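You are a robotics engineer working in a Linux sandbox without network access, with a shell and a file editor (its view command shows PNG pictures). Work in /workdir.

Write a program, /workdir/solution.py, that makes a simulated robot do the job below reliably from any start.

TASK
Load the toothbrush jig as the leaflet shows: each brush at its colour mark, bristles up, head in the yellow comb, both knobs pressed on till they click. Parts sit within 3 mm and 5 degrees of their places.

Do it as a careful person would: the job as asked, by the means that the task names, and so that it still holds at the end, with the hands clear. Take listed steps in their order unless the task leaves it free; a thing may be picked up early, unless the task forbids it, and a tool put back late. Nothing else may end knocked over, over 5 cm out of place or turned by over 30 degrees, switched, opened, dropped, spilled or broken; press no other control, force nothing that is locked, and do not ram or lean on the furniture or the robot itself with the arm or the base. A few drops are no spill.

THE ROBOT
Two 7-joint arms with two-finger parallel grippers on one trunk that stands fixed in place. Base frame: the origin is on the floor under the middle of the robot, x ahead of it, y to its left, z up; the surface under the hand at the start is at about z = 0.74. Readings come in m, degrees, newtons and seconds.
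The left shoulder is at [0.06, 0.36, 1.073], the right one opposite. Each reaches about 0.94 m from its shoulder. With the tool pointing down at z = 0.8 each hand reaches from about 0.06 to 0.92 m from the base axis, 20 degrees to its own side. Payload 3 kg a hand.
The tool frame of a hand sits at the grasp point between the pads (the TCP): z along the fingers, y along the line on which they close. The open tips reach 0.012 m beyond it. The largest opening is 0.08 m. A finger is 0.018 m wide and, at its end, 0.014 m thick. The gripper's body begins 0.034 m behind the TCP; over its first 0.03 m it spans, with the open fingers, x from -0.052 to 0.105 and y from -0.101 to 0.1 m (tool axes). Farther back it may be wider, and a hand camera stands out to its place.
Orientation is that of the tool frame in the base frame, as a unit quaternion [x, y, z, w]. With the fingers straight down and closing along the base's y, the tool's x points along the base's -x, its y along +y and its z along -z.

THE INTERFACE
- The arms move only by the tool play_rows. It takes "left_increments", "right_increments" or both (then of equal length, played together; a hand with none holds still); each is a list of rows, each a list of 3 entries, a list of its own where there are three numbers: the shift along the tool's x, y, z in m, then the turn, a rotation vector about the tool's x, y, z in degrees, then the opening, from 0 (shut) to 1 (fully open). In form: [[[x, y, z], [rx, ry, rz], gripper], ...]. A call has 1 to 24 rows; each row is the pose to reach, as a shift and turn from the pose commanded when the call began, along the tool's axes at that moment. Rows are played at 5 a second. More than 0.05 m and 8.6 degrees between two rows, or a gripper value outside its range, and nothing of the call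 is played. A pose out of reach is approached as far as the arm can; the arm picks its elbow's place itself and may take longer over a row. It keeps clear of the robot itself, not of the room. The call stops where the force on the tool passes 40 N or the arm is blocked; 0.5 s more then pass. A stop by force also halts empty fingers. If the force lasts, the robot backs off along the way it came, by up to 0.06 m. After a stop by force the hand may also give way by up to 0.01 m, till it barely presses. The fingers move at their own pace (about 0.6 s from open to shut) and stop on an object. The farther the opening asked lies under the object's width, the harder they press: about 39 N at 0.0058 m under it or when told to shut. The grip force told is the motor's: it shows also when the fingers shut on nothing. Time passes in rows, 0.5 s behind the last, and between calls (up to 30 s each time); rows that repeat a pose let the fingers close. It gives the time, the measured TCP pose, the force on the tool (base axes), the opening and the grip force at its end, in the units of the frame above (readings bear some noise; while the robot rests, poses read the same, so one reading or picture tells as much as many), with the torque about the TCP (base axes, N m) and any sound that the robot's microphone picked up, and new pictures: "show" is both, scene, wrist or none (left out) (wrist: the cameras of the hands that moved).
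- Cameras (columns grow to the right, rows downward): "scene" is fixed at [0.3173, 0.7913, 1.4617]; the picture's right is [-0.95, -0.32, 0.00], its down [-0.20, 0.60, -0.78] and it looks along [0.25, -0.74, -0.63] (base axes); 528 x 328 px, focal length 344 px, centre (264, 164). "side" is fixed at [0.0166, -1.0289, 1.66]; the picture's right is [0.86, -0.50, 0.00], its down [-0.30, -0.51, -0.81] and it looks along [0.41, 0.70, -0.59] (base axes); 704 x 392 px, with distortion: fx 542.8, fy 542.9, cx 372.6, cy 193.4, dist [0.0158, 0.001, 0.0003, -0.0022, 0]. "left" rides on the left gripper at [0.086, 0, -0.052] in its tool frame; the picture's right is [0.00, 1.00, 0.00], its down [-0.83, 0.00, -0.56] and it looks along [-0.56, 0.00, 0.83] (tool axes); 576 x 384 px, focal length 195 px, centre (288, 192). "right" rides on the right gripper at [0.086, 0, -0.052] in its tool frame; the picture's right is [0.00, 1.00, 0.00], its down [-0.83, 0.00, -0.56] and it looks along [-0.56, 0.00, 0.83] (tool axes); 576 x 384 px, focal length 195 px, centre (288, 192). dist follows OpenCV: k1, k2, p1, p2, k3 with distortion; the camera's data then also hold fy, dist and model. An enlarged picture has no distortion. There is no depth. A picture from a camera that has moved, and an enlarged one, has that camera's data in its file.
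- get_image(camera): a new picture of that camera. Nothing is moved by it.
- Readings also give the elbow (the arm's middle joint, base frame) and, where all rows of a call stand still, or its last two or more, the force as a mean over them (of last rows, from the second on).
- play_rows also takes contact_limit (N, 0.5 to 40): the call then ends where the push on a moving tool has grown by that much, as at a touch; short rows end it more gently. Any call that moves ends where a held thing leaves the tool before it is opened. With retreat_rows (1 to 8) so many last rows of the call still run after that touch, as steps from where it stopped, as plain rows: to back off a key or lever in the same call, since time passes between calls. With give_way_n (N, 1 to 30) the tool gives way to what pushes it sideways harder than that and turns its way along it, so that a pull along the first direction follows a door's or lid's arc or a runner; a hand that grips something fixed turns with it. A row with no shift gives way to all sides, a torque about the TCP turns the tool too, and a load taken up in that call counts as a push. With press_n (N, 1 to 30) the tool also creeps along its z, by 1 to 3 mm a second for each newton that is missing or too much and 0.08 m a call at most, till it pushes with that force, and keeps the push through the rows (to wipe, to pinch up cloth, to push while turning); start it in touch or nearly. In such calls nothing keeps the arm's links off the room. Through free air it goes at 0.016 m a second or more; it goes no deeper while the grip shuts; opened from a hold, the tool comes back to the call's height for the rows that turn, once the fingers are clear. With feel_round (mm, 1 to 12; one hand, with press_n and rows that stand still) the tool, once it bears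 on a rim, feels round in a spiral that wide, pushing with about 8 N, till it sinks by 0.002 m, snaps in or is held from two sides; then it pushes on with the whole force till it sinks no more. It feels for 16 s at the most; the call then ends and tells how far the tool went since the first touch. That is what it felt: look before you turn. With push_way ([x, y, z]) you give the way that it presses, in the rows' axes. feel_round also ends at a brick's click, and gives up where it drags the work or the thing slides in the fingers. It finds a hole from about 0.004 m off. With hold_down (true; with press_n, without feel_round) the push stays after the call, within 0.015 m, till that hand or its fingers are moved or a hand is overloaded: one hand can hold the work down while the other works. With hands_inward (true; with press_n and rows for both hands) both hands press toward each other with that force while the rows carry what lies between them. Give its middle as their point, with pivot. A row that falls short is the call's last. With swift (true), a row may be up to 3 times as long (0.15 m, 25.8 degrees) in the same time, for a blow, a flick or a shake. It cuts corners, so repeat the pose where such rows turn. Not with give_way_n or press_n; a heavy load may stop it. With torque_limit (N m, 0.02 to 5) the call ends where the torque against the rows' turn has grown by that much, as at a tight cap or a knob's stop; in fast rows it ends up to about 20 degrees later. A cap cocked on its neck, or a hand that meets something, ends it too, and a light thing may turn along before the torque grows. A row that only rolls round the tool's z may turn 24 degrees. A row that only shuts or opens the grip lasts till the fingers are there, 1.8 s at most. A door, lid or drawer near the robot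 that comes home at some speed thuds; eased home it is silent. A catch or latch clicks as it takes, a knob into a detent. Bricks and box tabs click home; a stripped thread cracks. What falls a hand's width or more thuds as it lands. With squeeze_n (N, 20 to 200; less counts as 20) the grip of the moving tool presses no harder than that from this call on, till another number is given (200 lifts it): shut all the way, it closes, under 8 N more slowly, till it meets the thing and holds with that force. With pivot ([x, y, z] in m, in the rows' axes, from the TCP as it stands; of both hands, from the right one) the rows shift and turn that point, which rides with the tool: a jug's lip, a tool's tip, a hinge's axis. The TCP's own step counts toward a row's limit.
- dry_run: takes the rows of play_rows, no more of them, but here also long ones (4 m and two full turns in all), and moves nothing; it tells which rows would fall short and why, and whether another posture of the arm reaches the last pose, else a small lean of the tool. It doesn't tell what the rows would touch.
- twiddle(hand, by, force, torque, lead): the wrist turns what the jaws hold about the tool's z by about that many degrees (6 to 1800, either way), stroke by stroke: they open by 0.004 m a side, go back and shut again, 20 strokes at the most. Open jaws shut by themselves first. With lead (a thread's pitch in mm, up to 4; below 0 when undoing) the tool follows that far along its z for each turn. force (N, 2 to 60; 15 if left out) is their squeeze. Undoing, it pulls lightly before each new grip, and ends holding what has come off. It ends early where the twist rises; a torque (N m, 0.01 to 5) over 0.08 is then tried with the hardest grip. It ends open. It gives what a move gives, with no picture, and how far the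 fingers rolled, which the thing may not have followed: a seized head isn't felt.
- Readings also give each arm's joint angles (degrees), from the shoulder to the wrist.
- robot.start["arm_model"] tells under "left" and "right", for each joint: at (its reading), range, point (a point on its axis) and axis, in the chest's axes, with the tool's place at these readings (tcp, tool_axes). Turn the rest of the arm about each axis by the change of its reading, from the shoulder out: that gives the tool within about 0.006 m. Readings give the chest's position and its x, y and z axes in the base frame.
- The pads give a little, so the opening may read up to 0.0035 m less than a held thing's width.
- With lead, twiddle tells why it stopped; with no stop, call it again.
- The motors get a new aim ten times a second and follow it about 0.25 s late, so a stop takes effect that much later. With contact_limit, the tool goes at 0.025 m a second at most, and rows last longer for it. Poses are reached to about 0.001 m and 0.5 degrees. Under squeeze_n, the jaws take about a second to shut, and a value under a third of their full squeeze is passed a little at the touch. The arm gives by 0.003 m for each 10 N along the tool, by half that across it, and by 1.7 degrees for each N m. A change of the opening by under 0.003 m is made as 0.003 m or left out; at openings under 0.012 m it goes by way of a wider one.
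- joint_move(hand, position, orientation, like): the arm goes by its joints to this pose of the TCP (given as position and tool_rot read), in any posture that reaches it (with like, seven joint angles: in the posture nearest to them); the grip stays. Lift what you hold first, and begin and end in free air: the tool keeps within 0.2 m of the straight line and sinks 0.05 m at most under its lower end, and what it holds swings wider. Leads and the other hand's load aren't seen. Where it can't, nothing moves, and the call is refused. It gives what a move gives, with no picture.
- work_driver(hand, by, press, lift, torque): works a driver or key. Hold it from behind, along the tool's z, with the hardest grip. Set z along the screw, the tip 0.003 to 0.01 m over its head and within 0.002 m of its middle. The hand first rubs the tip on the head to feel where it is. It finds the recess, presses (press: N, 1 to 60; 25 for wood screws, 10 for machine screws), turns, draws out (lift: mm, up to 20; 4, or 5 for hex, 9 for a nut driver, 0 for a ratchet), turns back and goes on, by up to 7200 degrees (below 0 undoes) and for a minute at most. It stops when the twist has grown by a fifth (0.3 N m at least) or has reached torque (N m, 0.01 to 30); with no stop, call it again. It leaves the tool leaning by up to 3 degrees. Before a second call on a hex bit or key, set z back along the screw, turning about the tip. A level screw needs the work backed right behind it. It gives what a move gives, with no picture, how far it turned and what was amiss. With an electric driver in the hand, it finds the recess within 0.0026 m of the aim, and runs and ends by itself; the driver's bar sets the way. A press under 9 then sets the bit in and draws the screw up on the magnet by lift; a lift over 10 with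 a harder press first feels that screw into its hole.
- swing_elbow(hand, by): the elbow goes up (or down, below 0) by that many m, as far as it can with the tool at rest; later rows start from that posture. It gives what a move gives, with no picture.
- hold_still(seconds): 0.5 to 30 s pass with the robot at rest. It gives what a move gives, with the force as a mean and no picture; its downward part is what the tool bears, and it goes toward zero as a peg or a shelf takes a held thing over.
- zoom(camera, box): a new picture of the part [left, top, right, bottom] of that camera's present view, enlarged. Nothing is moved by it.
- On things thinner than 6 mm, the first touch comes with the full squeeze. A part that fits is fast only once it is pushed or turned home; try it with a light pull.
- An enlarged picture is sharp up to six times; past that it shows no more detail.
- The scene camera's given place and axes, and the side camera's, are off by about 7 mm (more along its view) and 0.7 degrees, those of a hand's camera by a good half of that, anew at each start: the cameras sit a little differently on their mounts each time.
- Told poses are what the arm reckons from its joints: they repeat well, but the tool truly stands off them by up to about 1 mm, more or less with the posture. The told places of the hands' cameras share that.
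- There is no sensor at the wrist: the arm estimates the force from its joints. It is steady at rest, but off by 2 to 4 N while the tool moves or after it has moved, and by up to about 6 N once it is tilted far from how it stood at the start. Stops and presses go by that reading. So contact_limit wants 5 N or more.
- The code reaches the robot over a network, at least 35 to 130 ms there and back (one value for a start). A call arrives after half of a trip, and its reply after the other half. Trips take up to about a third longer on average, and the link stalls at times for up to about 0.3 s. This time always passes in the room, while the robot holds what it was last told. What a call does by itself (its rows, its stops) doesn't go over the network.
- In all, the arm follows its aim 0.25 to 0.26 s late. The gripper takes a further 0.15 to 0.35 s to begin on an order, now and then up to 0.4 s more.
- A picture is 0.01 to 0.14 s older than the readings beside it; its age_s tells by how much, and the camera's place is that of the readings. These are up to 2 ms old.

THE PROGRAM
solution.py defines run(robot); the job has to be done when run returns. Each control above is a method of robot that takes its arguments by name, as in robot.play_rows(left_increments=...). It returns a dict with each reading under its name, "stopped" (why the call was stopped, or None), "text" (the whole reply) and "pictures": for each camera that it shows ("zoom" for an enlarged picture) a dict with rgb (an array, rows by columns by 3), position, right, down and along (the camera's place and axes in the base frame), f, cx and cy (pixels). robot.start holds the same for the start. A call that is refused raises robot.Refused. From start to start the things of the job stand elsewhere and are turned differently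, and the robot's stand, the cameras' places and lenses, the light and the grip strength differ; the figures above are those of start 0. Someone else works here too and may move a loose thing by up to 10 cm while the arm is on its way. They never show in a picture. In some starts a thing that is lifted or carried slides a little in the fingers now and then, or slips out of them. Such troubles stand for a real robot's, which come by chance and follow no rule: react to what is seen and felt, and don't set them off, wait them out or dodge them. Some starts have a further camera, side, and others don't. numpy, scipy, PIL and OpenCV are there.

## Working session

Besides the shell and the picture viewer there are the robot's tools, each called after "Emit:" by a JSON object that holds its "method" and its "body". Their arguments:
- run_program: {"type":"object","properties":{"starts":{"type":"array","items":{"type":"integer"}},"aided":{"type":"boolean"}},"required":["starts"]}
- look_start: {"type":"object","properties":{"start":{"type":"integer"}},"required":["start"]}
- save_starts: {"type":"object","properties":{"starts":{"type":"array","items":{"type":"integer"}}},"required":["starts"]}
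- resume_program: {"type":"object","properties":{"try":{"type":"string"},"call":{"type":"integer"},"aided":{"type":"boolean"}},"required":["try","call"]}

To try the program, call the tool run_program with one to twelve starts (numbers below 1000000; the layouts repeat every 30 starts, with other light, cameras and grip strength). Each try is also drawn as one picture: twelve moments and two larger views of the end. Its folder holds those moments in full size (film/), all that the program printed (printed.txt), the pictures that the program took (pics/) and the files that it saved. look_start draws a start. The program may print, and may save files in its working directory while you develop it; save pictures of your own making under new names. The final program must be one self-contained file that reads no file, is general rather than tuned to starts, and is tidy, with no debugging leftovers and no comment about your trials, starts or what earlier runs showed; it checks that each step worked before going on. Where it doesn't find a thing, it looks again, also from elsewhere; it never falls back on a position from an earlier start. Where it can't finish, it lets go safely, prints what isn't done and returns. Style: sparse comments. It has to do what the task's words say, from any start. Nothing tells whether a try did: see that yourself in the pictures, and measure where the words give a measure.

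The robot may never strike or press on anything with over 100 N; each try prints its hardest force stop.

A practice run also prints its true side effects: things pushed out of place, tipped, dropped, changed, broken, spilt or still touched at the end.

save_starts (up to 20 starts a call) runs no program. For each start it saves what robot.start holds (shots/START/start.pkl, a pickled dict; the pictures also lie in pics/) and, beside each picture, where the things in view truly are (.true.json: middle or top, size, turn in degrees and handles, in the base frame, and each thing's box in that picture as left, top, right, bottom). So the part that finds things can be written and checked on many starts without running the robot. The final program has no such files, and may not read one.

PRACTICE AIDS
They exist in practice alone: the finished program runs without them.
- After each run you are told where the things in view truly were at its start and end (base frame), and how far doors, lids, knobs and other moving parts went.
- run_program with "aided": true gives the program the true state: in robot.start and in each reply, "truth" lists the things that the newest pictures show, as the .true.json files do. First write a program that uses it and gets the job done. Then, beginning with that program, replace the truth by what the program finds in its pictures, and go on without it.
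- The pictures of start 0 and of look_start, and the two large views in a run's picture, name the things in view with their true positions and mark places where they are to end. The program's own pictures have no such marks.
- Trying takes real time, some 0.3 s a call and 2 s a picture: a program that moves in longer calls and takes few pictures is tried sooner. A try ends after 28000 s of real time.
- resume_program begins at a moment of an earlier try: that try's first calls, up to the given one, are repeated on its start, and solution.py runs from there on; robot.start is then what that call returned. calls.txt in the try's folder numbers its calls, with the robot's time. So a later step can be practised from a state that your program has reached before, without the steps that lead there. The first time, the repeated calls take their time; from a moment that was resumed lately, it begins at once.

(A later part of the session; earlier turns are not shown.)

```bash
cd /workdir/dev; cat p3_vision.py
```

```text
# ---------------------------------------------------------------- vision

HUES = {"red": (0, 14), "orange": (27, 12), "brass": (38, 14), "yellow": (51, 11),
        "green": (135, 35), "blue": (226, 28), "pink": (328, 20)}


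class View:
    """A picture of a hand camera."""

    def __init__(self, picture, hand):
        self.hand, self.tool, self.gap = hand, hand.tool.copy(), hand.gap
        self.rgb = picture["rgb"]
        self.f, self.centre = picture["f"], np.array([picture["cx"], picture["cy"]]) - 0.5
        self.size = np.array(self.rgb.shape[1::-1])
        self.told = self.tool @ hand.camera
        self.shades, self.own = {}, [(self.tool, finger_pieces(self.gap) + PALM)]

    @property
    def frame(self):
        return self.told @ self.hand.mount

    def project(self, points, frame=None):
        """Pixels and depths."""
        frame = self.frame if frame is None else frame
        p = (points - frame[:3, 3]) @ frame[:3, :3]
        return self.centre + self.f * p[..., :2] / np.maximum(p[..., 2:], 1e-4), p[..., 2]

    def shows(self, points, obstacles=None, border=2):
        pixels, depth = self.project(points)
        seen = (depth > 0.02) & ((pixels > border) & (pixels < self.size - 1 - border)).all(-1)
        eye = self.frame[:3, 3]
        seen[seen] = ~Boxes(self.own).hide(eye, points[seen], self.hand.doubt)
        if obstacles is not None:
            seen[seen] = ~obstacles.hide(eye, points[seen], 0.5 * MM)
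        return seen

    def shade(self, name):
        """How strongly each pixel shows a colour, or how light or dark it is."""
        if name not in self.shades:
            rgb = cv2.GaussianBlur(self.rgb.astype(np.float32), (0, 0), 0.6) * self.hand.gains
            if name.startswith("not "):
                value = -self.shade(name[4:])
            elif name == "light":
                value = 1.5 * np.sqrt(rgb.min(2) / 255)
            elif name == "white":
                ridge = cv2.morphologyEx(self.shade("light"), cv2.MORPH_TOPHAT, np.ones((int(self.f / 8),) * 2))
                tint = np.max([self.shade(colour) for colour in HUES], 0)
                value = np.maximum(2 * ridge * (tint < 0.15), 1.5 * self.shade("blue"))
            elif name.startswith("lit "):
                value = self.shade(name[4:]) * rgb.max(2) / 100
            else:
                hue, width = HUES[name]
                off = np.abs(wrap(cv2.cvtColor(rgb, cv2.COLOR_RGB2HSV)[..., 0], hue) - hue)
                value = np.ptp(rgb, axis=2) / (rgb.max(2) + 15) * np.clip(2 - off / width * 1.25, 0, 1)
            self.shades[name] = value.astype(np.float32)
        return self.shades[name]

    def single_out(self, colour, known):
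        """Makes the shade "stray": the colour, wherever none of the known things accounts for it."""
        stray = level(self.shade(colour), 0.1, 0.28)
        for pixels, depth in (self.project(apply(T, piece)) for T, pieces in known for piece in pieces):
            if depth.min() > 0.01:
                hull = cv2.convexHull(np.round(pixels).astype(np.int32))
                cv2.polylines(cv2.fillConvexPoly(stray, hull, 0), [hull], True, 0, 3)
        self.shades["stray"] = stray

    def sample(self, name, pixels):
        pixels = pixels.astype(np.float32)
        return cv2.remap(self.shade(name), pixels[..., 0], pixels[..., 1], cv2.INTER_LINEAR,
                         borderMode=cv2.BORDER_REPLICATE)

    def silhouette(self, T, pieces):
        """Points on the outline of the pieces, in their frame, and its outward normals in the picture."""
        covered = np.zeros(self.rgb.shape[:2], np.uint8)
        points, normals = [np.zeros((0, 3))], [np.zeros((0, 2))]
        camera = inv(T) @ self.frame
        for piece in pieces:
            pixels, depth = self.project(piece, camera)
            if depth.min() < 0.012 or (pixels.max(0) < 0).any() or (pixels.min(0) > self.size).any():
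                continue
            hull = cv2.convexHull(pixels.astype(np.float32), returnPoints=False)[:, 0]
            cv2.fillConvexPoly(covered, np.round(pixels[hull] * 8).astype(np.int32), 1, shift=3)
            for a, b in zip(hull, np.roll(hull, -1)):
                step = pixels[b] - pixels[a]
                length = norm(step)
                if length > 1:
                    n = int(np.clip(length / 5, 1, 12))
                    points.append(piece[a] + np.outer((np.arange(n) + 0.5) / n, piece[b] - piece[a]))
                    normals.append(np.tile([step[1] / length, -step[0] / length], (n, 1)))
        points, normals = np.vstack(points), np.vstack(normals)
        outside = self.project(points, camera)[0] + 2 * normals
        u, v = np.clip(np.round(outside), 0, self.size - 1).astype(int).T
        free = covered[v, u] == 0
        return points[free], normals[free]

    def edges(self, T, outline, reach, obstacles=None):
        """Pairs the outline with the edges within reach of it."""
        found = []
        for shade, pieces in outline:
            points, normals = self.silhouette(T, pieces)
            seen = self.shows(apply(T, points), obstacles, 4)
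            points, normals = points[seen], normals[seen]
            if not len(points):
                continue
            pixels, depth = self.project(apply(T, points))
            span = np.maximum(reach * self.f / depth, 2.5)
            steps = np.linspace(-1, 1, 25)
            line = pixels[:, None] + normals[:, None] * (span[:, None] * steps)[..., None]
            width = normals[:, None] * np.maximum(span / 10, 1.2)[:, None, None]
            aside = normals[:, None, ::-1] * [1, -1]
            drop = sum(self.sample(shade, line - width + k * aside) - self.sample(shade, line + width + k * aside)
                       for k in (-1, 0, 1)) / 3
            best = np.clip((drop * (1 - 0.4 * steps ** 2)).argmax(1), 1, 23)
            before, peak, after = (drop[np.arange(len(best)), best + k] for k in (-1, 0, 1))
            fine = np.clip((before - after) / (2 * np.minimum(before - 2 * peak + after, -1e-6)), -1, 1)
            place = (pixels * normals).sum(1) + span * (steps[best] + fine / 12)
            found.append((points, normals, place, depth / self.f, np.clip((peak - 0.03) / 0.09, 0, 1)))
        return Edges(self, found)


class Edges:
    def __init__(self, view, found):
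        self.view = view
        empty = (np.zeros((0, 3)), np.zeros((0, 2)), np.zeros(0), np.zeros(0), np.zeros(0))
        self.points, self.normals, self.place, self.pixel, self.strength = (
            np.concatenate(column) for column in zip(empty, *found))

    def misses(self, T, frame=None):
        """How far the outline at T lies from its edges."""
        pixels = self.view.project(apply(T, self.points), frame)[0]
        return ((pixels * self.normals).sum(1) - self.place) * self.pixel

    def residuals(self, T, reach, frame=None):
        noise = np.hypot(0.25 * reach, 0.4 * self.pixel)
        miss = self.misses(T, frame) / noise
        return np.sign(miss) * np.sqrt(np.log1p(miss ** 2) * self.strength)

    def agreeing(self, T):
        return (np.abs(self.misses(T)) < 0.7 * MM + 0.6 * self.pixel) & (self.strength > 0.3)


ROUND, FLAT, SHIFTS, UPRIGHT, FREE = (0, 1), (0, 1, 5), (0, 1, 2, 5), (0, 1, 2, 4, 5), (0, 1, 2, 3, 4, 5)


def fit(outline, T, views, freedom=FLAT, obstacles=None, reaches=(5, 2.5, 1.2)):
    """Moves an outline onto its edges; gives the pose and the share of the outline that agrees."""
    def moved(x):
        v = np.zeros(6)
        v[list(freedom)] = x * MM
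        v[3:] *= 10
        return T @ twist(v)

    for reach in np.array(reaches) * MM:
        found = [view.edges(T, outline, reach, obstacles) for view in views]
        if sum(e.strength.sum() for e in found) < 10:
            return T, 0.0
        T = moved(least_squares(lambda x: np.concatenate([e.residuals(moved(x), reach) for e in found] + [x * 0.4]),
                                np.zeros(len(freedom)), diff_step=1e-3, xtol=1e-3, ftol=1e-4, max_nfev=15).x)
    return T, np.concatenate([e.agreeing(T) for e in found]).mean()


def fit_level(outline, T, views, obstacles=None, reaches=(5, 2.5, 1.2), freedom=FLAT):
    """Keeps the height and the tilt, unless another height and tilt agree clearly better."""
    plain = fit(outline, T, views, freedom, obstacles, reaches)
    tilted = fit(outline, T, views, sorted({*freedom, 2, 4}), obstacles, reaches)
    return tilted if tilted[1] > plain[1] + 0.07 else plain


class TopView:
    """The views laid flat onto a level patch, to search for parts."""
    CELL = 2 * MM

    def __init__(self, views, middle, half, obstacles=None):
        self.views, self.obstacles, self.layers = views, obstacles, {}
        self.x, self.y = (np.arange(m - h, m + h, self.CELL) for m, h in zip(middle, half))

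    def layer(self, z):
        """For each view, the pixels of the cells at this height and its rank in showing them."""
        if z not in self.layers:
            points = np.stack(np.meshgrid(self.x, self.y, [z], indexing="ij"), -1)[:, :, 0]
            merit = []
            for view in self.views:
                seen = view.shows(points.reshape(-1, 3), self.obstacles).reshape(points.shape[:2])
                ray = view.frame[:3, 3] - points
                merit.append(seen * view.f * ray[..., 2] ** 2 / norm(ray, axis=-1) ** 3)
            self.layers[z] = [(view.project(points)[0].astype(np.float32),
                               np.where(own > 0, sum(m > own for m in merit), 99).astype(np.int8))
                              for view, own in zip(self.views, merit)]
        return self.layers[z]

    def shade(self, name, z, best=1):
        """The mean over the best views; not a number where none shows the cell."""
        layer = self.layer(z)
        count = sum(rank < best for _, rank in layer)
        total = sum(view.sample(name, pixels) * (rank < best) for view, (pixels, rank) in zip(self.views, layer))
        return np.where(count > 0, total / np.maximum(count, 1), np.nan).astype(np.float32)

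    def search(self, terms, yaws, z, count, apart):
        """The best places for a pattern. A term is a map and the (weight, areas) that are summed over it."""
        best, best_yaw = None, np.zeros((len(self.x), len(self.y)))
        for yaw in yaws:
            score = sum(cv2.filter2D(flat, -1, self.kernel(areas, yaw), borderType=cv2.BORDER_REPLICATE)
                        for flat, areas in terms)
            best = score if best is None else np.maximum(best, score)
            best_yaw[score >= best] = yaw
        places = []
        for _ in range(count):
            i, j = np.unravel_index(best.argmax(), best.shape)
            places.append((best[i, j], pose(self.x[i], self.y[j], z, best_yaw[i, j])))
            offset = np.stack(np.meshgrid(self.x - self.x[i], self.y - self.y[j], indexing="ij"), -1)
            local = np.abs(offset @ places[-1][1][:2, :2])
            best[(local < apart).all(-1)] = -1
        return places

    def kernel(self, areas, yaw):
        r = int(max(norm(piece[:, :2], axis=1).max() for _, pieces in areas for piece in pieces) / self.CELL) + 1
        kernel = np.zeros((2 * r + 1, 2 * r + 1), np.float32)
        for weight, pieces in areas:
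            cover = np.zeros((6 * r + 3, 6 * r + 3), np.uint8)
            for piece in pieces:
                corners = apply(pose(yaw=yaw), piece)[:, 1::-1] * 3 / self.CELL + 3 * r + 1
                cv2.fillConvexPoly(cover, cv2.convexHull(np.round(corners * 8).astype(np.int32)), 255, shift=3)
            cover = cv2.resize(cover, kernel.shape, interpolation=cv2.INTER_AREA)
            kernel += cover / cover.sum() * weight
        return kernel


def level(flat, low, high, unseen=0.0):
    return np.nan_to_num(np.clip((flat - low) / (high - low), 0, 1), nan=unseen).astype(np.float32)


def spot_jig(views, z):
    """The light plate on its dark mat, with colour marks along its front."""
    top = TopView(views, (0.65, 0), (0.33, 0.55))
    light = top.shade("light", z)
    mat = np.nanpercentile(light, 20)
    colour = np.max([top.shade(c, z) for c in ("green", "pink", "orange")], 0)
    rim = [block((-117, -108), (-176, 176), (0,))] + [block((-117, 100), (166 * s, 176 * s), (0,)) for s in (1, -1)]
    around = [block((-135, -124), (-185, 185), (0,))] + [block((-130, 100), (184 * s, 194 * s), (0,)) for s in (1, -1)]
    score, T = top.search([(level(light, mat * 1.1, mat * 1.35, 0.5), [(1.0, rim), (-1.0, around)]),
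                           (level(colour, 0.1, 0.3), [(1.0, [mark(y, 2) for y in SLOTS])])],
                          np.arange(-30, 31, 2), z, 1, (0.1, 0.1))[0]
    return T if score > 0.7 else None


def read_marks(views, jig):
    """The colour of each mark, from left to right."""
    walls, colours = Boxes([(jig, WALLS)]), []
    for y in SLOTS:
        points = apply(jig, np.vstack([mark(y, 3), mark(y, 5)]))
        votes = {colour: [] for colour in ("green", "pink", "orange")}
        for view, colour in itertools.product(views, votes):
            pixels = view.project(points[view.shows(points, walls)])[0]
            if len(pixels):
                votes[colour] += list(view.sample(colour, pixels[None])[0])
        strength = {colour: np.median(values) if values else 0 for colour, values in votes.items()}
        colour = max(strength, key=strength.get)
        colours.append(colour if strength[colour] > 0.15 else "white")
    return colours


def jig_outline(marks):
    return [("not light", SOCKETS)] + [(colour, [mark(y) for c, y in zip(marks, SLOTS) if c == colour])
                                  for colour in sorted(set(marks) - {"white"})]


def calibrate(hand, views, jig, outline):
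    """Finds how the camera truly sits on the hand, and the jig's pose, from views of the jig."""
    def moved(x):
        return hand.mount @ twist(x[:6] * MM * [1, 1, 1, 5, 5, 5]), jig @ twist(np.r_[x[6:9], 0, 0, x[9] * 5] * MM)

    def residuals(x):
        mount, T = moved(x)
        return np.concatenate([e.residuals(T, reach, e.view.told @ mount) for e in found] + [x * 0.1])

    found = []
    for view in views:
        rough, agreement = fit(outline + [("light", PLATE_RIM)], jig, [view], FLAT, None, (14, 8, 4))
        rough, agreement = fit(outline, rough, [view], FREE, Boxes([(rough, WALLS + POSTS)]), (3, 1.5))
        if agreement > 0.6:
            found.append(view.edges(rough, outline, 1.5 * MM, Boxes([(rough, WALLS + POSTS)])))
    if len(found) < len(views) / 2:
        return jig, 0.0
    for reach in np.array((40, 10, 3, 1.5, 1.0)) * MM:
        hand.mount, jig = moved(least_squares(residuals, np.zeros(10), diff_step=1e-3, max_nfev=20).x)
        if reach < 5 * MM:
            found = [view.edges(jig, outline, reach, Boxes([(jig, WALLS + POSTS)])) for view in views]
    return jig, np.concatenate([e.agreeing(jig) for e in found]).mean()


def flat_block(x, y):
    return block(x, y, (0,))


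def pattern(top, kind, table):
    """The terms that score about 1 where a part of this kind lies."""
    z = table + 8 * MM
    if kind.sort == "brush":
        body = [flat_block((-85, -22), (-4, 4)), flat_block((30, 62), (-2, 2))]
        around = [flat_block((-90, 90), (11 * s, 15 * s)) for s in (1, -1)]
        beyond = [flat_block((99 * s, 110 * s), (-5, 5)) for s in (1, -1)]
        neck = [flat_block((38, 58), (6 * s, 9 * s)) for s in (1, -1)]
        pads = [flat_block((-14, -3), (-2, 2)), flat_block((9, 23), (-3, 3))]
        head = [flat_block((68, 88), (-4, 4))]
        if kind.colour != "white":
            flat = level(top.shade(kind.colour, z), 0.12, 0.35)
            return [(flat, [(0.8, body), (0.25, head), (-0.8, around), (-0.2, beyond), (-0.2, neck), (-0.4, pads)])]
        light = np.nan_to_num(top.shade("light", z))
        ridge = level(cv2.morphologyEx(light, cv2.MORPH_TOPHAT, np.ones((13, 13))), 0.03, 0.12)
        blue = level(top.shade("blue", z), 0.08, 0.25)
        tinted = level(np.max([top.shade(c, z) for c in HUES], 0), 0.15, 0.3)
        return [(ridge, [(0.5, body), (-0.4, around), (-0.1, beyond)]), (tinted, [(-0.7, body)]),
                (blue, [(0.4, pads), (0.1, head), (0.1, [flat_block((-94, -89), (-3, 3))]), (-0.4, around)])]
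    if kind is KNOB:
        ring = [disc(22 * np.cos(a), 22 * np.sin(a), 0, 4) for a in np.arange(12) * np.pi / 6]
        flat = level(top.shade("brass", z, 3), 0.08, 0.25)
        return [(flat, [(1.0, [disc(0, 0, 0, 7.5)]), (-2.0, ring)])]
    low, high = (top.shade(kind.colour, h) for h in (z - 5 * MM, z if kind is BAR else z + 7 * MM))
    flat = level(np.fmin(low, high), 0.12, 0.3, 0.5)
    end, side = kind.half / MM, kind.width / MM / 2
    return [(flat, [(1.0, [flat_block((-end, end), (2 - side, side - 2))]),
                    (-0.5, [flat_block((-end, end), ((side + 6) * s, (side + 12) * s)) for s in (1, -1)])])]


def settle(kind, T, views, obstacles):
    """The pose of a part that lies near T, and how well its outline agrees."""
    starts = [T]
    if kind.sort == "comb":
        starts += [T @ pose(x * MM) for x in (-10, 10, -20, 20)]
    fits = [fit(kind.outline, S, views, ROUND if kind is KNOB else FLAT, obstacles, (8, 4, 2, 1.2)) for S in starts]
    return max(fits, key=lambda result: result[1])


def detect(top, kind, count, table, others):
    """The poses of up to so many parts of a kind, apart from the others."""
    yaws = [0] if kind is KNOB else np.arange(0, 360, 4) if kind.sort == "brush" else np.arange(0, 180, 1.5)
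    apart = (kind.half * 1.2 + 5 * MM, kind.width)
    found, core = [], Boxes([(pose(), [block((-1, 1), (-1, 1), (4, 6))])])
    for score, T in top.search(pattern(top, kind, table), yaws, table, count + (6 if kind is KNOB else 1), apart):
        taken = Boxes(others + [(S, kind.solid) for S in found])
        if score > 0.6 and len(found) < count and taken.clearance(core, T) > (8 if kind is KNOB else 2) * MM:
            shown = [view for view in top.views if view.shows(apply(T, kind.corners)).any()]
            shown.sort(key=lambda view: norm(view.frame[:3, 3] - T[:3, 3]))
            T, agreement = settle(kind, T, shown[:2], top.obstacles)
            note(kind.name, round(score, 2), round(agreement, 2), show(T))
            if score + agreement > 1.15 and taken.clearance(core, T) > 0:
                found.append(T)
    return found


def strip(kind):
    """Weighted areas round the middle line of a part, whichever way it lies."""
    if kind is KNOB:
        return [(1.0, [disc(0, 0, 0, 6)]), (-1.0, [disc(22 * np.cos(a), 22 * np.sin(a), 0, 4) for a in np.arange(12) * np.pi / 6])]
    end, side = kind.half / MM - 3, max(kind.back, kind.width) / MM / 2 + 7
    lengths = spans(-end, end, 12)
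    return [(1.0, [flat_block(x, (-1.5, 1.5)) for x in lengths]),
            (-0.8, [flat_block(x, (side * s, (side + 5) * s)) for x in lengths for s in (1, -1)]),
            (-0.2, [flat_block(((end + 7) * s, (end + 15) * s), (-2, 2)) for s in (1, -1)])]


def rummage(kind, views, middle, half, table):
    """The likely places of a stray part."""
    top, places = TopView(views, middle, half), []
    for z in table + np.array((8, 35)) * MM:
        stray = np.nan_to_num(top.shade("stray", z))
        terms = [(stray, strip(kind))]
        if kind.colour == "white":
            ends = [flat_block((62 * s, 96 * s), (-10, 10)) for s in (1, -1)]
            terms.append((stray * level(top.shade("blue", z), 0.15, 0.3), [(3.0, ends)]))
        places += top.search(terms, [0] if kind is KNOB else np.arange(0, 180, 2), z, 3, (kind.half + 0.02, 0.03))
    places.sort(key=lambda place: place[1][2, 3] * 2 - place[0])
    note("rummage", [(round(float(score), 2), show(T)[:4]) for score, T in places])
    return [T for score, T in places if score > 0.3]


def trace(kind, T, views):
    """The middle line of a stray part near T, at whatever height and slope."""
    areas = [(weight, np.vstack(pieces)) for weight, pieces in strip(kind)]
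    points = np.vstack([corners for _, corners in areas])
    weights = np.concatenate([np.full(len(corners), weight / len(corners)) for weight, corners in areas])
    rng, mean = np.random.default_rng(0), np.zeros(6)
    spread = np.r_[20, 15, 20, np.array((0, 150, 100)) * (kind is not KNOB)] * MM
    for _ in range(7):
        trials = mean + spread * rng.normal(size=(2000, 6))
        placed = apply(T, points @ Rotation.from_rotvec(trials[:, 3:]).as_matrix().transpose(0, 2, 1) + trials[:, None, :3])
        best = trials[np.argsort(-sum(view.sample("stray", view.project(placed)[0]) @ weights for view in views))[:40]]
        mean, spread = best.mean(0), 1.3 * best.std(0)
    return T @ twist(mean)


def tufted(stance, T, views):
    """How much of the bristles' colour shows where a brush at T would have them."""
    points = apply(T @ stance.stance, disc(80, 0, 13, 9, 2))
    colour = "blue" if stance.colour == "white" else stance.colour
    return np.mean([level(view.sample(colour, view.project(points)[0][None]), 0.1, 0.25) for view in views])


def recognise(kind, line, views, table, obstacles):
    """The way in which a part lies along a line, its pose, and how sure that is."""
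    results, reaches = [], (8, 4, 2, 1.2)
    ways = [(KNOB, 0)] + [(LYING_KNOB, yaw) for yaw in (0, 45, 90, 135)]
    for stance, yaw in ways if kind is KNOB else itertools.product(kind.stances, (0, 180)):
        outline = stance.outline[:1] if kind.sort == "comb" else stance.outline
        T = line @ pose(yaw=yaw) @ pose(z=-stance.back / 2)
        results.append((stance, *fit(outline, pose(*T[:2, 3], table, angles(T)[0]), views, FLAT, obstacles, reaches)))
        T, agreement = fit(outline, T, views, SHIFTS if kind is KNOB else FREE, obstacles, reaches)
        if apply(T, stance.corners)[:, 2].min() > table - 4 * MM:
            results.append((stance, T, agreement - 0.07))
    if kind.sort == "brush":
        results = [(stance, T, agreement + 0.25 * (tufted(stance, T, views) - 0.4)) for stance, T, agreement in results]
    results.sort(key=lambda result: -result[2])
    note("recognise", [(kind.stances.index(k), round(float(a), 2), np.round(show(T)[2:]).tolist()) for k, T, a in results[:5]])
    stance, T, agreement = results[0]
    leaning = stance.turned(pose(roll=angles(T)[2]))
    T = T @ stance.stance @ inv(leaning.stance)
    return leaning if abs(angles(results[0][1])[2]) > 10 else stance, T, agreement


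def hollow(T, view):
    """Whether the end of a knob that lies in the xy plane of T shows the bore."""
    bore, rim = (np.median(view.sample("lit brass", view.project(apply(T, disc(0, 0, 0, r)))[0][None])) for r in (1.5, 6))
    note("hollow", bore, rim)
    return bore < 0.6 * rim


def spot_leaflet(views, jig):
    """The middle of the foot of the leaflet, which stands behind the jig."""
    table = jig[2, 3] - PLATE
    top = TopView(views, apply(jig, (0.27, 0, 0))[:2], (0.12, 0.5))
    light = top.shade("light", table, 3)
    usual = np.nanpercentile(light, 40, axis=1, keepdims=True)
    areas = [(1.0, [flat_block((2, 30), (-208, 208))]), (-1.0, [flat_block((-12, -2), (-208, 208))]),
             (-0.5, [flat_block((2, 15), (216 * s, 250 * s)) for s in (1, -1)])]
    score, T = top.search([(level(light - usual, 0.06, 0.16), areas)], angles(jig)[0] + np.arange(-10, 11), table, 1,
                          (0.1, 0.1))[0]
    T, agreement = fit([("light", LEAFLET_FACE)], T, views, FLAT, Boxes([(jig, WALLS + POSTS)]), (15, 8, 4, 2))
    note("leaflet", score, agreement, show(T))
    return T if score > 0.3 else None
```

```bash
cd /workdir/dev; cat p4_hand.py p5_plan.py
```

```text
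# ---------------------------------------------------------------- hands

DOWN = np.diag([-1.0, 1.0, -1.0, 1.0])
OPEN = 0.08
WRIST, WRIST_ASIDE, FOLDED, STRETCHED = 0.207, 0.088, 0.235, 0.712


def tool_pose(x, y, z, yaw=0.0, pitch=0.0, roll=0.0):
    """At yaw 0 the fingers point down and close along y, with the camera on the robot's side."""
    return pose(x, y, z, yaw, pitch, roll) @ DOWN


def camera_pose(picture):
    u, _, vt = np.linalg.svd(np.column_stack([picture[k] for k in ("right", "down", "along")]))
    T = pose(*picture["position"])
    T[:3, :3] = u @ vt
    return T


class Hand:
    def __init__(self, robot, name):
        self.robot, self.name, self.side = robot, name, 1 if name == "left" else -1
        chest, axes = np.array(robot.start["chest position"]), np.array(robot.start["chest axes"])
        self.shoulder = chest + robot.start["arm_model"][name]["point"][0] @ axes
        self.mount, self.doubt = np.eye(4), 7 * MM
        self.jig, self.part, self.hold, self.clicks = None, None, None, 0
        rgb = robot.start["pictures"][name]["rgb"][:250].reshape(-1, 3) + 1.0
        self.gains = np.median(rgb.mean(1, keepdims=True) / rgb, 0).astype(np.float32)
        self.read(robot.start)
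        self.opening = self.gap
        first = robot.start["pictures"][name]
        self.camera = inv(self.tool) @ camera_pose(first)
        self.f, self.centre, self.size = first["f"], np.array([first["cx"], first["cy"]]), np.array(first["rgb"].shape[1::-1])

    def read(self, reply):
        self.tool = pose(*reply[self.name + "_position"])
        self.tool[:3, :3] = Rotation.from_quat(reply[self.name + "_tool_rot"]).as_matrix()
        self.gap, self.force = reply[self.name + "_finger_gap"], np.array(reply[self.name + "_force"])
        self.reply = reply
        self.clicks += "snap" in reply["text"].partition("heard")[2] or "click" in reply["text"].partition("heard")[2]

    def split(self, T):
        """A pose as position, yaw and lean; the yaw is the one that the wrist can turn to."""
        axis = np.cross([0, 0, -1], T[:3, 2])
        lean = axis / max(norm(axis), 1e-9) * np.arccos(np.clip(-T[2, 2], -1, 1))
        yaw = angles(twist(np.r_[0, 0, 0, -lean]) @ T @ DOWN)[0]
        return np.r_[T[:3, 3], wrap(yaw, self.bearing(T) - 45 * self.side), np.degrees(lean)]

    @staticmethod
    def join(v):
        return twist(np.r_[v[:3], np.radians(v[4:])]) @ tool_pose(0, 0, 0, v[3])

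    def bearing(self, T):
        x, y, _ = apply(T, (0, 0, -WRIST)) - self.shoulder
        return np.degrees(np.arctan2(y, x))

    def span(self, T):
        """The distance from the shoulder to the wrist."""
        v = apply(T, (0, 0, -WRIST)) - self.shoulder
        along = v @ T[:3, 2]
        return np.hypot(along, norm(v - along * T[:3, 2]) - WRIST_ASIDE)

    def spare_reach(self, T):
        span = self.span(T)
        return min(STRETCHED - span, span - FOLDED)

    def spare_turn(self, T):
        return 164 - abs(self.split(T)[3] - self.bearing(T) + 45 * self.side)

    def reaches(self, T):
        return self.spare_reach(T) > 0 and self.spare_turn(T) > 14

    def is_at(self, T, slack=1.0):
        off = inv(T) @ self.tool
        turn = np.degrees(Rotation.from_matrix(off[:3, :3]).magnitude())
        return norm(off[:3, 3]) < 1.5 * MM * slack and turn < 1.3 * slack

    def within_reach(self, T):
        """The pose, shifted along the arm as far as needed."""
        T = T.copy()
        while self.spare_reach(T) < 0.008:
            T[:2, 3] += (self.shoulder - T[:3, 3])[:2] * np.copysign(0.01, self.span(T) - 0.5)
        return T

    def play(self, steps, gap=None, **options):
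        """Plays poses given relative to the present one."""
        self.opening = self.opening if gap is None else gap
        rows = [[step[:3, 3].tolist(), Rotation.from_matrix(step[:3, :3]).as_rotvec(degrees=True).tolist(),
                 float(np.clip(self.opening / OPEN, 0, 1))] for step in steps]
        self.read(self.robot.play_rows(**{self.name + "_increments": rows}, **options))
        return self.reply["stopped"]

    def path(self, targets, stride):
        points, poses = [self.split(T) for T in (self.tool, *targets)], []
            turn = abs(b[3] - a[3]) + norm(b[4:] - a[4:])
            n = int(max(norm(b[:3] - a[:3]) / stride, turn / 7.5)) + 1
            poses += [self.join(a + (b - a) * k / n) for k in range(1, n + 1)]
        return poses

    def glide(self, targets, stride, **options):
        poses = self.path(targets, stride)
        for chunk in np.array_split(np.array(poses + poses[-1:]), len(poses) // 22 + 1):
            if self.play([inv(self.tool) @ T for T in chunk], **options):
                return False
        return True

    def move(self, *targets, gap=None, stride=0.04):
        """Goes through the poses in free air; tells whether it arrived."""
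        self.opening = self.opening if gap is None else gap
        return self.glide(targets, stride) and (
            self.is_at(targets[-1]) or self.glide(targets[-1:], stride) and self.is_at(targets[-1], 3))

    def touch(self, target, force=5):
        """Goes slowly to the pose; tells whether it met something."""
        return not self.glide([target], 0.04, contact_limit=force)

    def press(self, force, shifts=((0, 0, 0),) * 6, **options):
        """Pushes down with a force while it goes through shifts in the base frame."""
        axes = self.tool[:3, :3].T
        self.play([pose(*axes @ shift) for shift in shifts], press_n=force, push_way=(-axes[:, 2]).tolist(), **options)

    def grip(self, gap):
        self.play([pose()], gap)

    def check_grip(self):
        if self.part and self.gap < 4 * MM:
            part, self.part = self.part, None
            part.T = self.tool @ inv(self.hold)
            raise Trouble(f"the {part.kind.name} slipped out of the fingers")

    def height(self, T):
        """How far the held part is above a pose."""
        self.check_grip()
        note("off", show(inv(T) @ self.tool @ inv(self.hold)))
        return (inv(T) @ self.tool @ inv(self.hold))[2, 3]

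    def unwind(self):
        """Brings an elbow that has drifted sideways back over the arm."""
        q, bearing = self.reply[self.name + "_joint angles"], self.bearing(self.tool)
        high = self.tool[2, 3] > self.shoulder[2] - 0.17
        if 30 < abs(q[2]) < (180 if high else 65) and self.tool[2, 2] < -0.9:
            like = [-self.side * bearing, q[1] * np.cos(np.radians(q[2])), 0, q[3], 0, 45,
                    self.side * (self.split(self.tool)[3] - bearing)]
            note("unwind", self.name, q)
            with contextlib.suppress(self.robot.Refused):
                self.read(self.robot.joint_move(hand=self.name, position=self.tool[:3, 3].tolist(), like=like,
                                                orientation=Rotation.from_matrix(self.tool[:3, :3]).as_quat().tolist()))

    def look(self, points=None):
        """A picture, enlarged round the points if there are any."""
        if points is not None:
            frame = self.tool @ self.camera @ self.mount
            p = apply(inv(frame), points)
            pixels = np.clip(self.centre + self.f * p[:, :2] / np.maximum(p[:, 2:], 0.01), 0, self.size)
            half = self.size / 2 * np.clip(((np.ptp(pixels, axis=0) + 12) / self.size).max(), 1 / 6, 1)
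            middle = np.clip((pixels.min(0) + pixels.max(0)) / 2, half, self.size - half)
            if half[0] < 0.42 * self.size[0]:
                box = np.round(np.r_[middle - half, middle + half]).astype(int).tolist()
                return self.view(self.robot.zoom(camera=self.name, box=box)["pictures"]["zoom"])
        return self.view(self.robot.get_image(camera=self.name)["pictures"][self.name])

    def view(self, picture):
        # A picture's axes are told more finely than the tool's.
        self.tool = self.tool.copy()
        self.tool[:3, :3] = camera_pose(picture)[:3, :3] @ self.camera[:3, :3].T
        return View(picture, self)


# ---------------------------------------------------------------- planning

@functools.lru_cache(None)
def fingers(gap):
    return Boxes([(pose(), finger_pieces(gap))])


class Part:
    def __init__(self, kind, T):
        self.kind, self.T, self.seat, self.grip = kind, T, None, None


class Grasp:
    """The tool's pose on a part. Roll and skew gain reach; the part squares up to the pads as they shut."""

    def __init__(self, kind, along, yaw, pitch, roll, lift, slack, skew=0):
        turn = pose(roll=roll) @ pose(pitch=pitch) @ tool_pose(0, 0, 0, yaw)
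        self.gap = round(kind.width + (2 * slack + 0.25 * abs(roll) + 0.57 * abs(skew)) * MM, 4)
        low = apply(turn, finger_pieces(self.gap)[0]).min(0)[2], apply(turn, finger_pieces(self.gap)[3]).min(0)[2]
        x, y, _ = apply(turn, (0, 0, 7 * MM))
        self.approach = pose(along * MM, yaw=skew) @ pose(-x, -y, lift * MM - min(low)) @ turn
        self.bite = kind.flank - max(apply(self.approach, block((-9, 9), (s * self.gap / MM / 2,), (12,)))[:, 2].min()
                                     for s in (1, -1))
        self.hold = pose(along * MM - x, 0, self.approach[2, 3]) @ pose(roll=-roll) @ turn
        self.along, self.pitch, self.roll, self.skew = along, pitch, roll, skew
        self.off = abs(along + 8 if kind.sort == "brush" else along)
        self.cost = self.off / 40 + abs(pitch) / 20 + abs(roll) / 6 + abs(skew) / 8 + (lift - 1.5) / 10 + (6 - slack) / 6


@functools.lru_cache(None)
def grasps(kind):
    pitches, rolls = (0, 8, -8, 16, -16, 24, -24, 32, -32), (0, 5, -5, 9, -9)
    if kind is KNOB:
        choices = ((0,), range(0, 360, 15), (0, 12, -12, 24, -24), (0,), (2.5, 11.5))
    elif kind.sort == "knob":
        choices = ((0,), range(0, 360, 180 if kind is LYING_KNOB else 30), range(-42, 43, 6), (0,), (1.5,))
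    elif kind is BAR:
        choices = ((0, 12, -12, 25, -25), (0, 180), pitches, rolls[:3], (1.6,))
    elif kind.sort == "comb":
        places = [29 * tooth for tooth in range(-5, 6)] + [132, -132] * (kind is kind.upright)
        choices = (places, (0, 180), pitches[:5], rolls + (14, -14, 20, -20), (2.5, 11.5))
    else:
        choices = ((-75, -60, -45, -30, -22, -15, -8, 0, 8, 16, 26, 40, 52), (0, 180), pitches, rolls, (1.6,))
    found = [Grasp(kind, *choice) for choice in itertools.product(*choices, (6, 3))]
    if kind.sort == "brush":
        found += [Grasp(kind, *choice) for choice in itertools.product(
            (-60, -35, -8, 16), (0, 180), (24, -24, 32, -32, 38, -38), (0,), (1.6,), (6,), (20, -20, 32, -32, 45, -45, 56, -56))]
    return sorted((grasp for grasp in found if grasp.bite > 2.5 * MM), key=lambda grasp: grasp.cost)


class Room:
    """What stands in the way of a hand."""

    def __init__(self, table, placed):
        self.table, self.boxes = table, Boxes(placed)
        self.top = Boxes([(pose(0.7, 0, table), [block((-600, 600), (-1200, 1200), (-50, 0))])])

    def spare(self, tool, gap, load=None):
        """How much clearance is left beyond what is needed; a load is boxes and their pose in the hand."""
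        spare = min(self.boxes.clearance(HAND_BODY, tool) - 3 * MM, self.top.clearance(HAND_BODY, tool) - 6 * MM,
                    self.boxes.clearance(fingers(gap), tool) - 1 * MM)
        return spare if load is None else min(spare, self.boxes.clearance(load[0], tool @ load[1]))

    def approach(self, hand, tool, gap):
        """The clearance on the way down to a pose; below zero where the hand cannot get there."""
        if not hand.reaches(tool):
            return -1.0
        spare = self.spare(tool, gap)
        return spare if spare < 0 else min(spare, *(self.spare(raised(tool, h * MM), gap) for h in (12, 30, 55)))


def tightness(spare):
    return max(0.0, 1 - spare / (4 * MM))


def effort(hand, *tools):
    """Prefers short turns of the wrist and an arm that is not stretched."""
    yaws = [hand.split(T)[3] for T in (hand.tool, *tools)]
    return (np.abs(np.diff(yaws)).sum() / 900
            + sum(max(0.0, 0.3 - 6 * hand.spare_reach(T)) + max(0.0, 0.4 - hand.spare_turn(T) / 100) for T in tools))


def options(hands, room, kind, T, limit=np.inf):
    """Yields the hands and grasps that can take a part at T, with their costs, plain grasps first."""
    for grasp, hand in itertools.product(grasps(kind), hands):
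        if grasp.cost > limit:
            return
        spare = room.approach(hand, T @ grasp.approach, grasp.gap)
        squared = T @ grasp.approach @ inv(grasp.hold)
        if spare >= 0 and (not grasp.skew or room.boxes.clearance(kind.boxes, squared) > 0):
            yield grasp.cost + tightness(spare), hand, grasp


def fit_for_seat(kind, grasp):
    """Whether a part held like this can be put into the jig."""
    off, pitch = (25, 16) if kind is BAR else (29, 8) if kind.sort == "comb" else (40, 32)
    return grasp.off <= off and abs(grasp.pitch) <= pitch and abs(grasp.roll) <= 5 and not grasp.skew


def plan_direct(hands, room, seat_room, part, seat):
    """The cheapest (cost, hand, grasp, target) that takes the part to its seat in one go, or None."""
    kind, best = part.kind, None
    for cost, hand, grasp in options(hands, room, kind, part.T, 4):
        if best and grasp.cost > best[0]:
            break
        for target in [seat @ pose(yaw=turn) for turn in kind.turns] * fit_for_seat(kind, grasp):
            spare = seat_room.approach(hand, target @ grasp.hold, kind.width + 3 * MM)
            total = cost + tightness(spare) / 2 + effort(hand, part.T @ grasp.approach, target @ grasp.hold)
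            if spare >= 0 and (best is None or total < best[0]):
                best = total, hand, grasp, target
    return best


def plan_stop(hands, room, seat_room, part, seat, hand, hold):
    """A free place on the table for a held part, from where it can be taken to its seat, or None."""
    kind = part.kind
    gives = [(other, grasp) for grasp, other, turn in itertools.product(grasps(kind)[:24], hands, kind.turns)
             if fit_for_seat(kind, grasp) and not grasp.roll
             and seat_room.approach(other, seat @ pose(yaw=turn) @ grasp.hold, kind.width + 3 * MM) >= 0]
    stops = [pose(x, seat[1, 3] + y, room.table, yaw) for x in np.arange(0.38, 0.8, 0.04)
             for y in np.arange(-0.44, 0.45, 0.04) for yaw in range(0, 360, 30)]
    stops.sort(key=lambda T: norm((T - part.T)[:3, 3]) + 1.2 * norm((T - seat)[:3, 3]) + norm((T - part.T)[:3, 0]) / 20)
    for stop in stops:
        if (hand.spare_reach(stop @ hold) > 0.02 and room.boxes.clearance(part.kind.boxes, stop, 0.04) > 0.03
                and room.approach(hand, stop @ hold, kind.width + 12 * MM) > 3 * MM
                and any(h.spare_reach(stop @ g.hold) > 0.02 and room.approach(h, stop @ g.hold, g.gap) > 3 * MM
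                        for h, g in gives[:8])):
            return stop
    return None


def plan_relay(hands, room, seat_room, part, seat):
    """The (hand, grasp, stop) that takes the part to a better place on the table, or None."""
    takes = sorted(itertools.islice(options(hands, room, part.kind, part.T), 30), key=lambda option: option[0])
    for _, hand, grasp in takes[:10]:
        stop = plan_stop(hands, room, seat_room, part, seat, hand, grasp.hold)
        if stop is not None:
            return hand, grasp, stop
    return None


def plan_handover(hands, room, part, righted):
    """The (giver, grasp, its pose in the air, taker, grasp) that roll a long part by a quarter turn, or None."""
    quarter = part.kind.stance @ inv(righted.stance)
    seconds = [g for g in grasps(righted) if not g.roll and not g.skew and g.gap > righted.width + 10 * MM]
    best = None
    for cost, giver, first in itertools.islice(options(hands, room, part.kind, part.T), 200):
        taker = hands[giver is hands[0]]
        for yaw in (0, 180):
            give = pose(0.6, 0, room.table + 0.16, yaw, 0, -angles(quarter)[2] / 2) @ first.hold
            if first.skew or give[1, 2] * giver.side > 0 or not giver.reaches(give):
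                continue
            for second in seconds:
                if best and cost + second.cost > best[0]:
                    break
                between = inv(first.hold) @ quarter @ second.hold
                if taker.reaches(give @ between) and all(
                        WHOLE_HAND.clearance(WHOLE_HAND, pose(z=a) @ between @ pose(z=-b), 0.04) > 0.025
                        for a, b in ((0, 0), (0, 0.04), (0.04, 0))):
                    best = cost + second.cost, giver, first, give, taker, second
    return best and best[1:]


def plan_tilt(hands, room, seat_room, part, seat, sign=1):
    """The (hand, grasp, new hold, stop) that tip a knob towards upright, far enough to settle so, or None."""
    middle, axis = pose(z=KNOB.top / 2), part.kind.stance[:3, 2]
    takes = list(options(hands, room, part.kind, part.T))
    for size, (_, hand, grasp), way in itertools.product((72, 66, 60), takes, (1, -1)):
        turn = twist(np.r_[0, 0, 0, grasp.hold[:3, 1] * np.radians(size * way)])
        hold = middle @ turn @ inv(middle) @ grasp.hold
        if sign * (turn[2, :3] @ axis - axis[2]) > 0.4 and room.top.clearance(HAND_BODY, pose(0.6, 0, room.table) @ hold) > 7 * MM:
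            stop = plan_stop(hands, room, seat_room, Part(KNOB, part.T), seat, hand, hold)
            if stop is not None:
                return hand, grasp, hold, stop
    return None


def fingertips(hand, room, part):
    """Yields the poses in which the shut fingertips can be laid on a part, with their costs."""
    kind, tips = part.kind, np.vstack(finger_pieces(0.0))
    for along in {"brush": (-75, -50, -25, 0, 20), "knob": (0,)}.get(kind.sort, (0, 45, -45, 90, -90, 130, -130)):
        point = apply(part.T, (along * MM, 0, kind.back))
        bearing = np.degrees(np.arctan2(*(point - hand.shoulder)[1::-1]))
        leans = [(bearing, pitch) for pitch in (0, 12, 24, 32, 38)] + [(angles(part.T)[0] + yaw, 0) for yaw in (0, 90)]
        for (yaw, pitch), flip in itertools.product(leans, (180, 0)):
            turn = pose(yaw=yaw, pitch=-pitch) @ tool_pose(0, 0, 0, flip)
            low = apply(turn, tips)
            tool = pose(*point - low[low[:, 2] < low[:, 2].min() + 1e-4].mean(0)) @ turn
            if hand.spare_reach(tool) > 3 * MM and room.approach(hand, tool, 0.0) >= 0:
                yield (abs(along) + pitch) / 4000, tool


def plan_drag(hands, room, part):
    """The (hand, tool pose, shift) that draws a part nearer by the fingertips laid on it, or None."""
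    kind, shifts, choices = part.kind, [], []
    least = min(0.024, room.boxes.clearance(kind.boxes, part.T, 0.03) - MM)
    for way in (pose(yaw=angles(part.T)[0] + heading)[:3, 0] for heading in range(0, 360, 15)):
        tips_over = (kind.sort == "brush" or kind.back > kind.width) and abs(way @ part.T[:3, 0]) < 0.95
        for length in np.arange(0.015, 0.11 * (not tips_over), 0.015):
            free = room.boxes.clearance(kind.boxes, pose(*way * length) @ part.T, 0.03)
            if free < least:
                break
            shifts.append((way * length, free))
    for hand in hands:
        for (cost, tool), (shift, free) in itertools.product(fingertips(hand, room, part), shifts):
            choices.append((cost + norm((part.T[:3, 3] + shift - hand.shoulder)[:2]) - free / 2, hand, tool, shift))
    for _, hand, tool, shift in sorted(choices, key=lambda choice: choice[0]):
        if all(room.approach(hand, pose(*shift * share) @ tool, 0.0) >= 0 for share in (1, 0.75, 0.5, 0.25)):
            return hand, tool, shift
    return None
```

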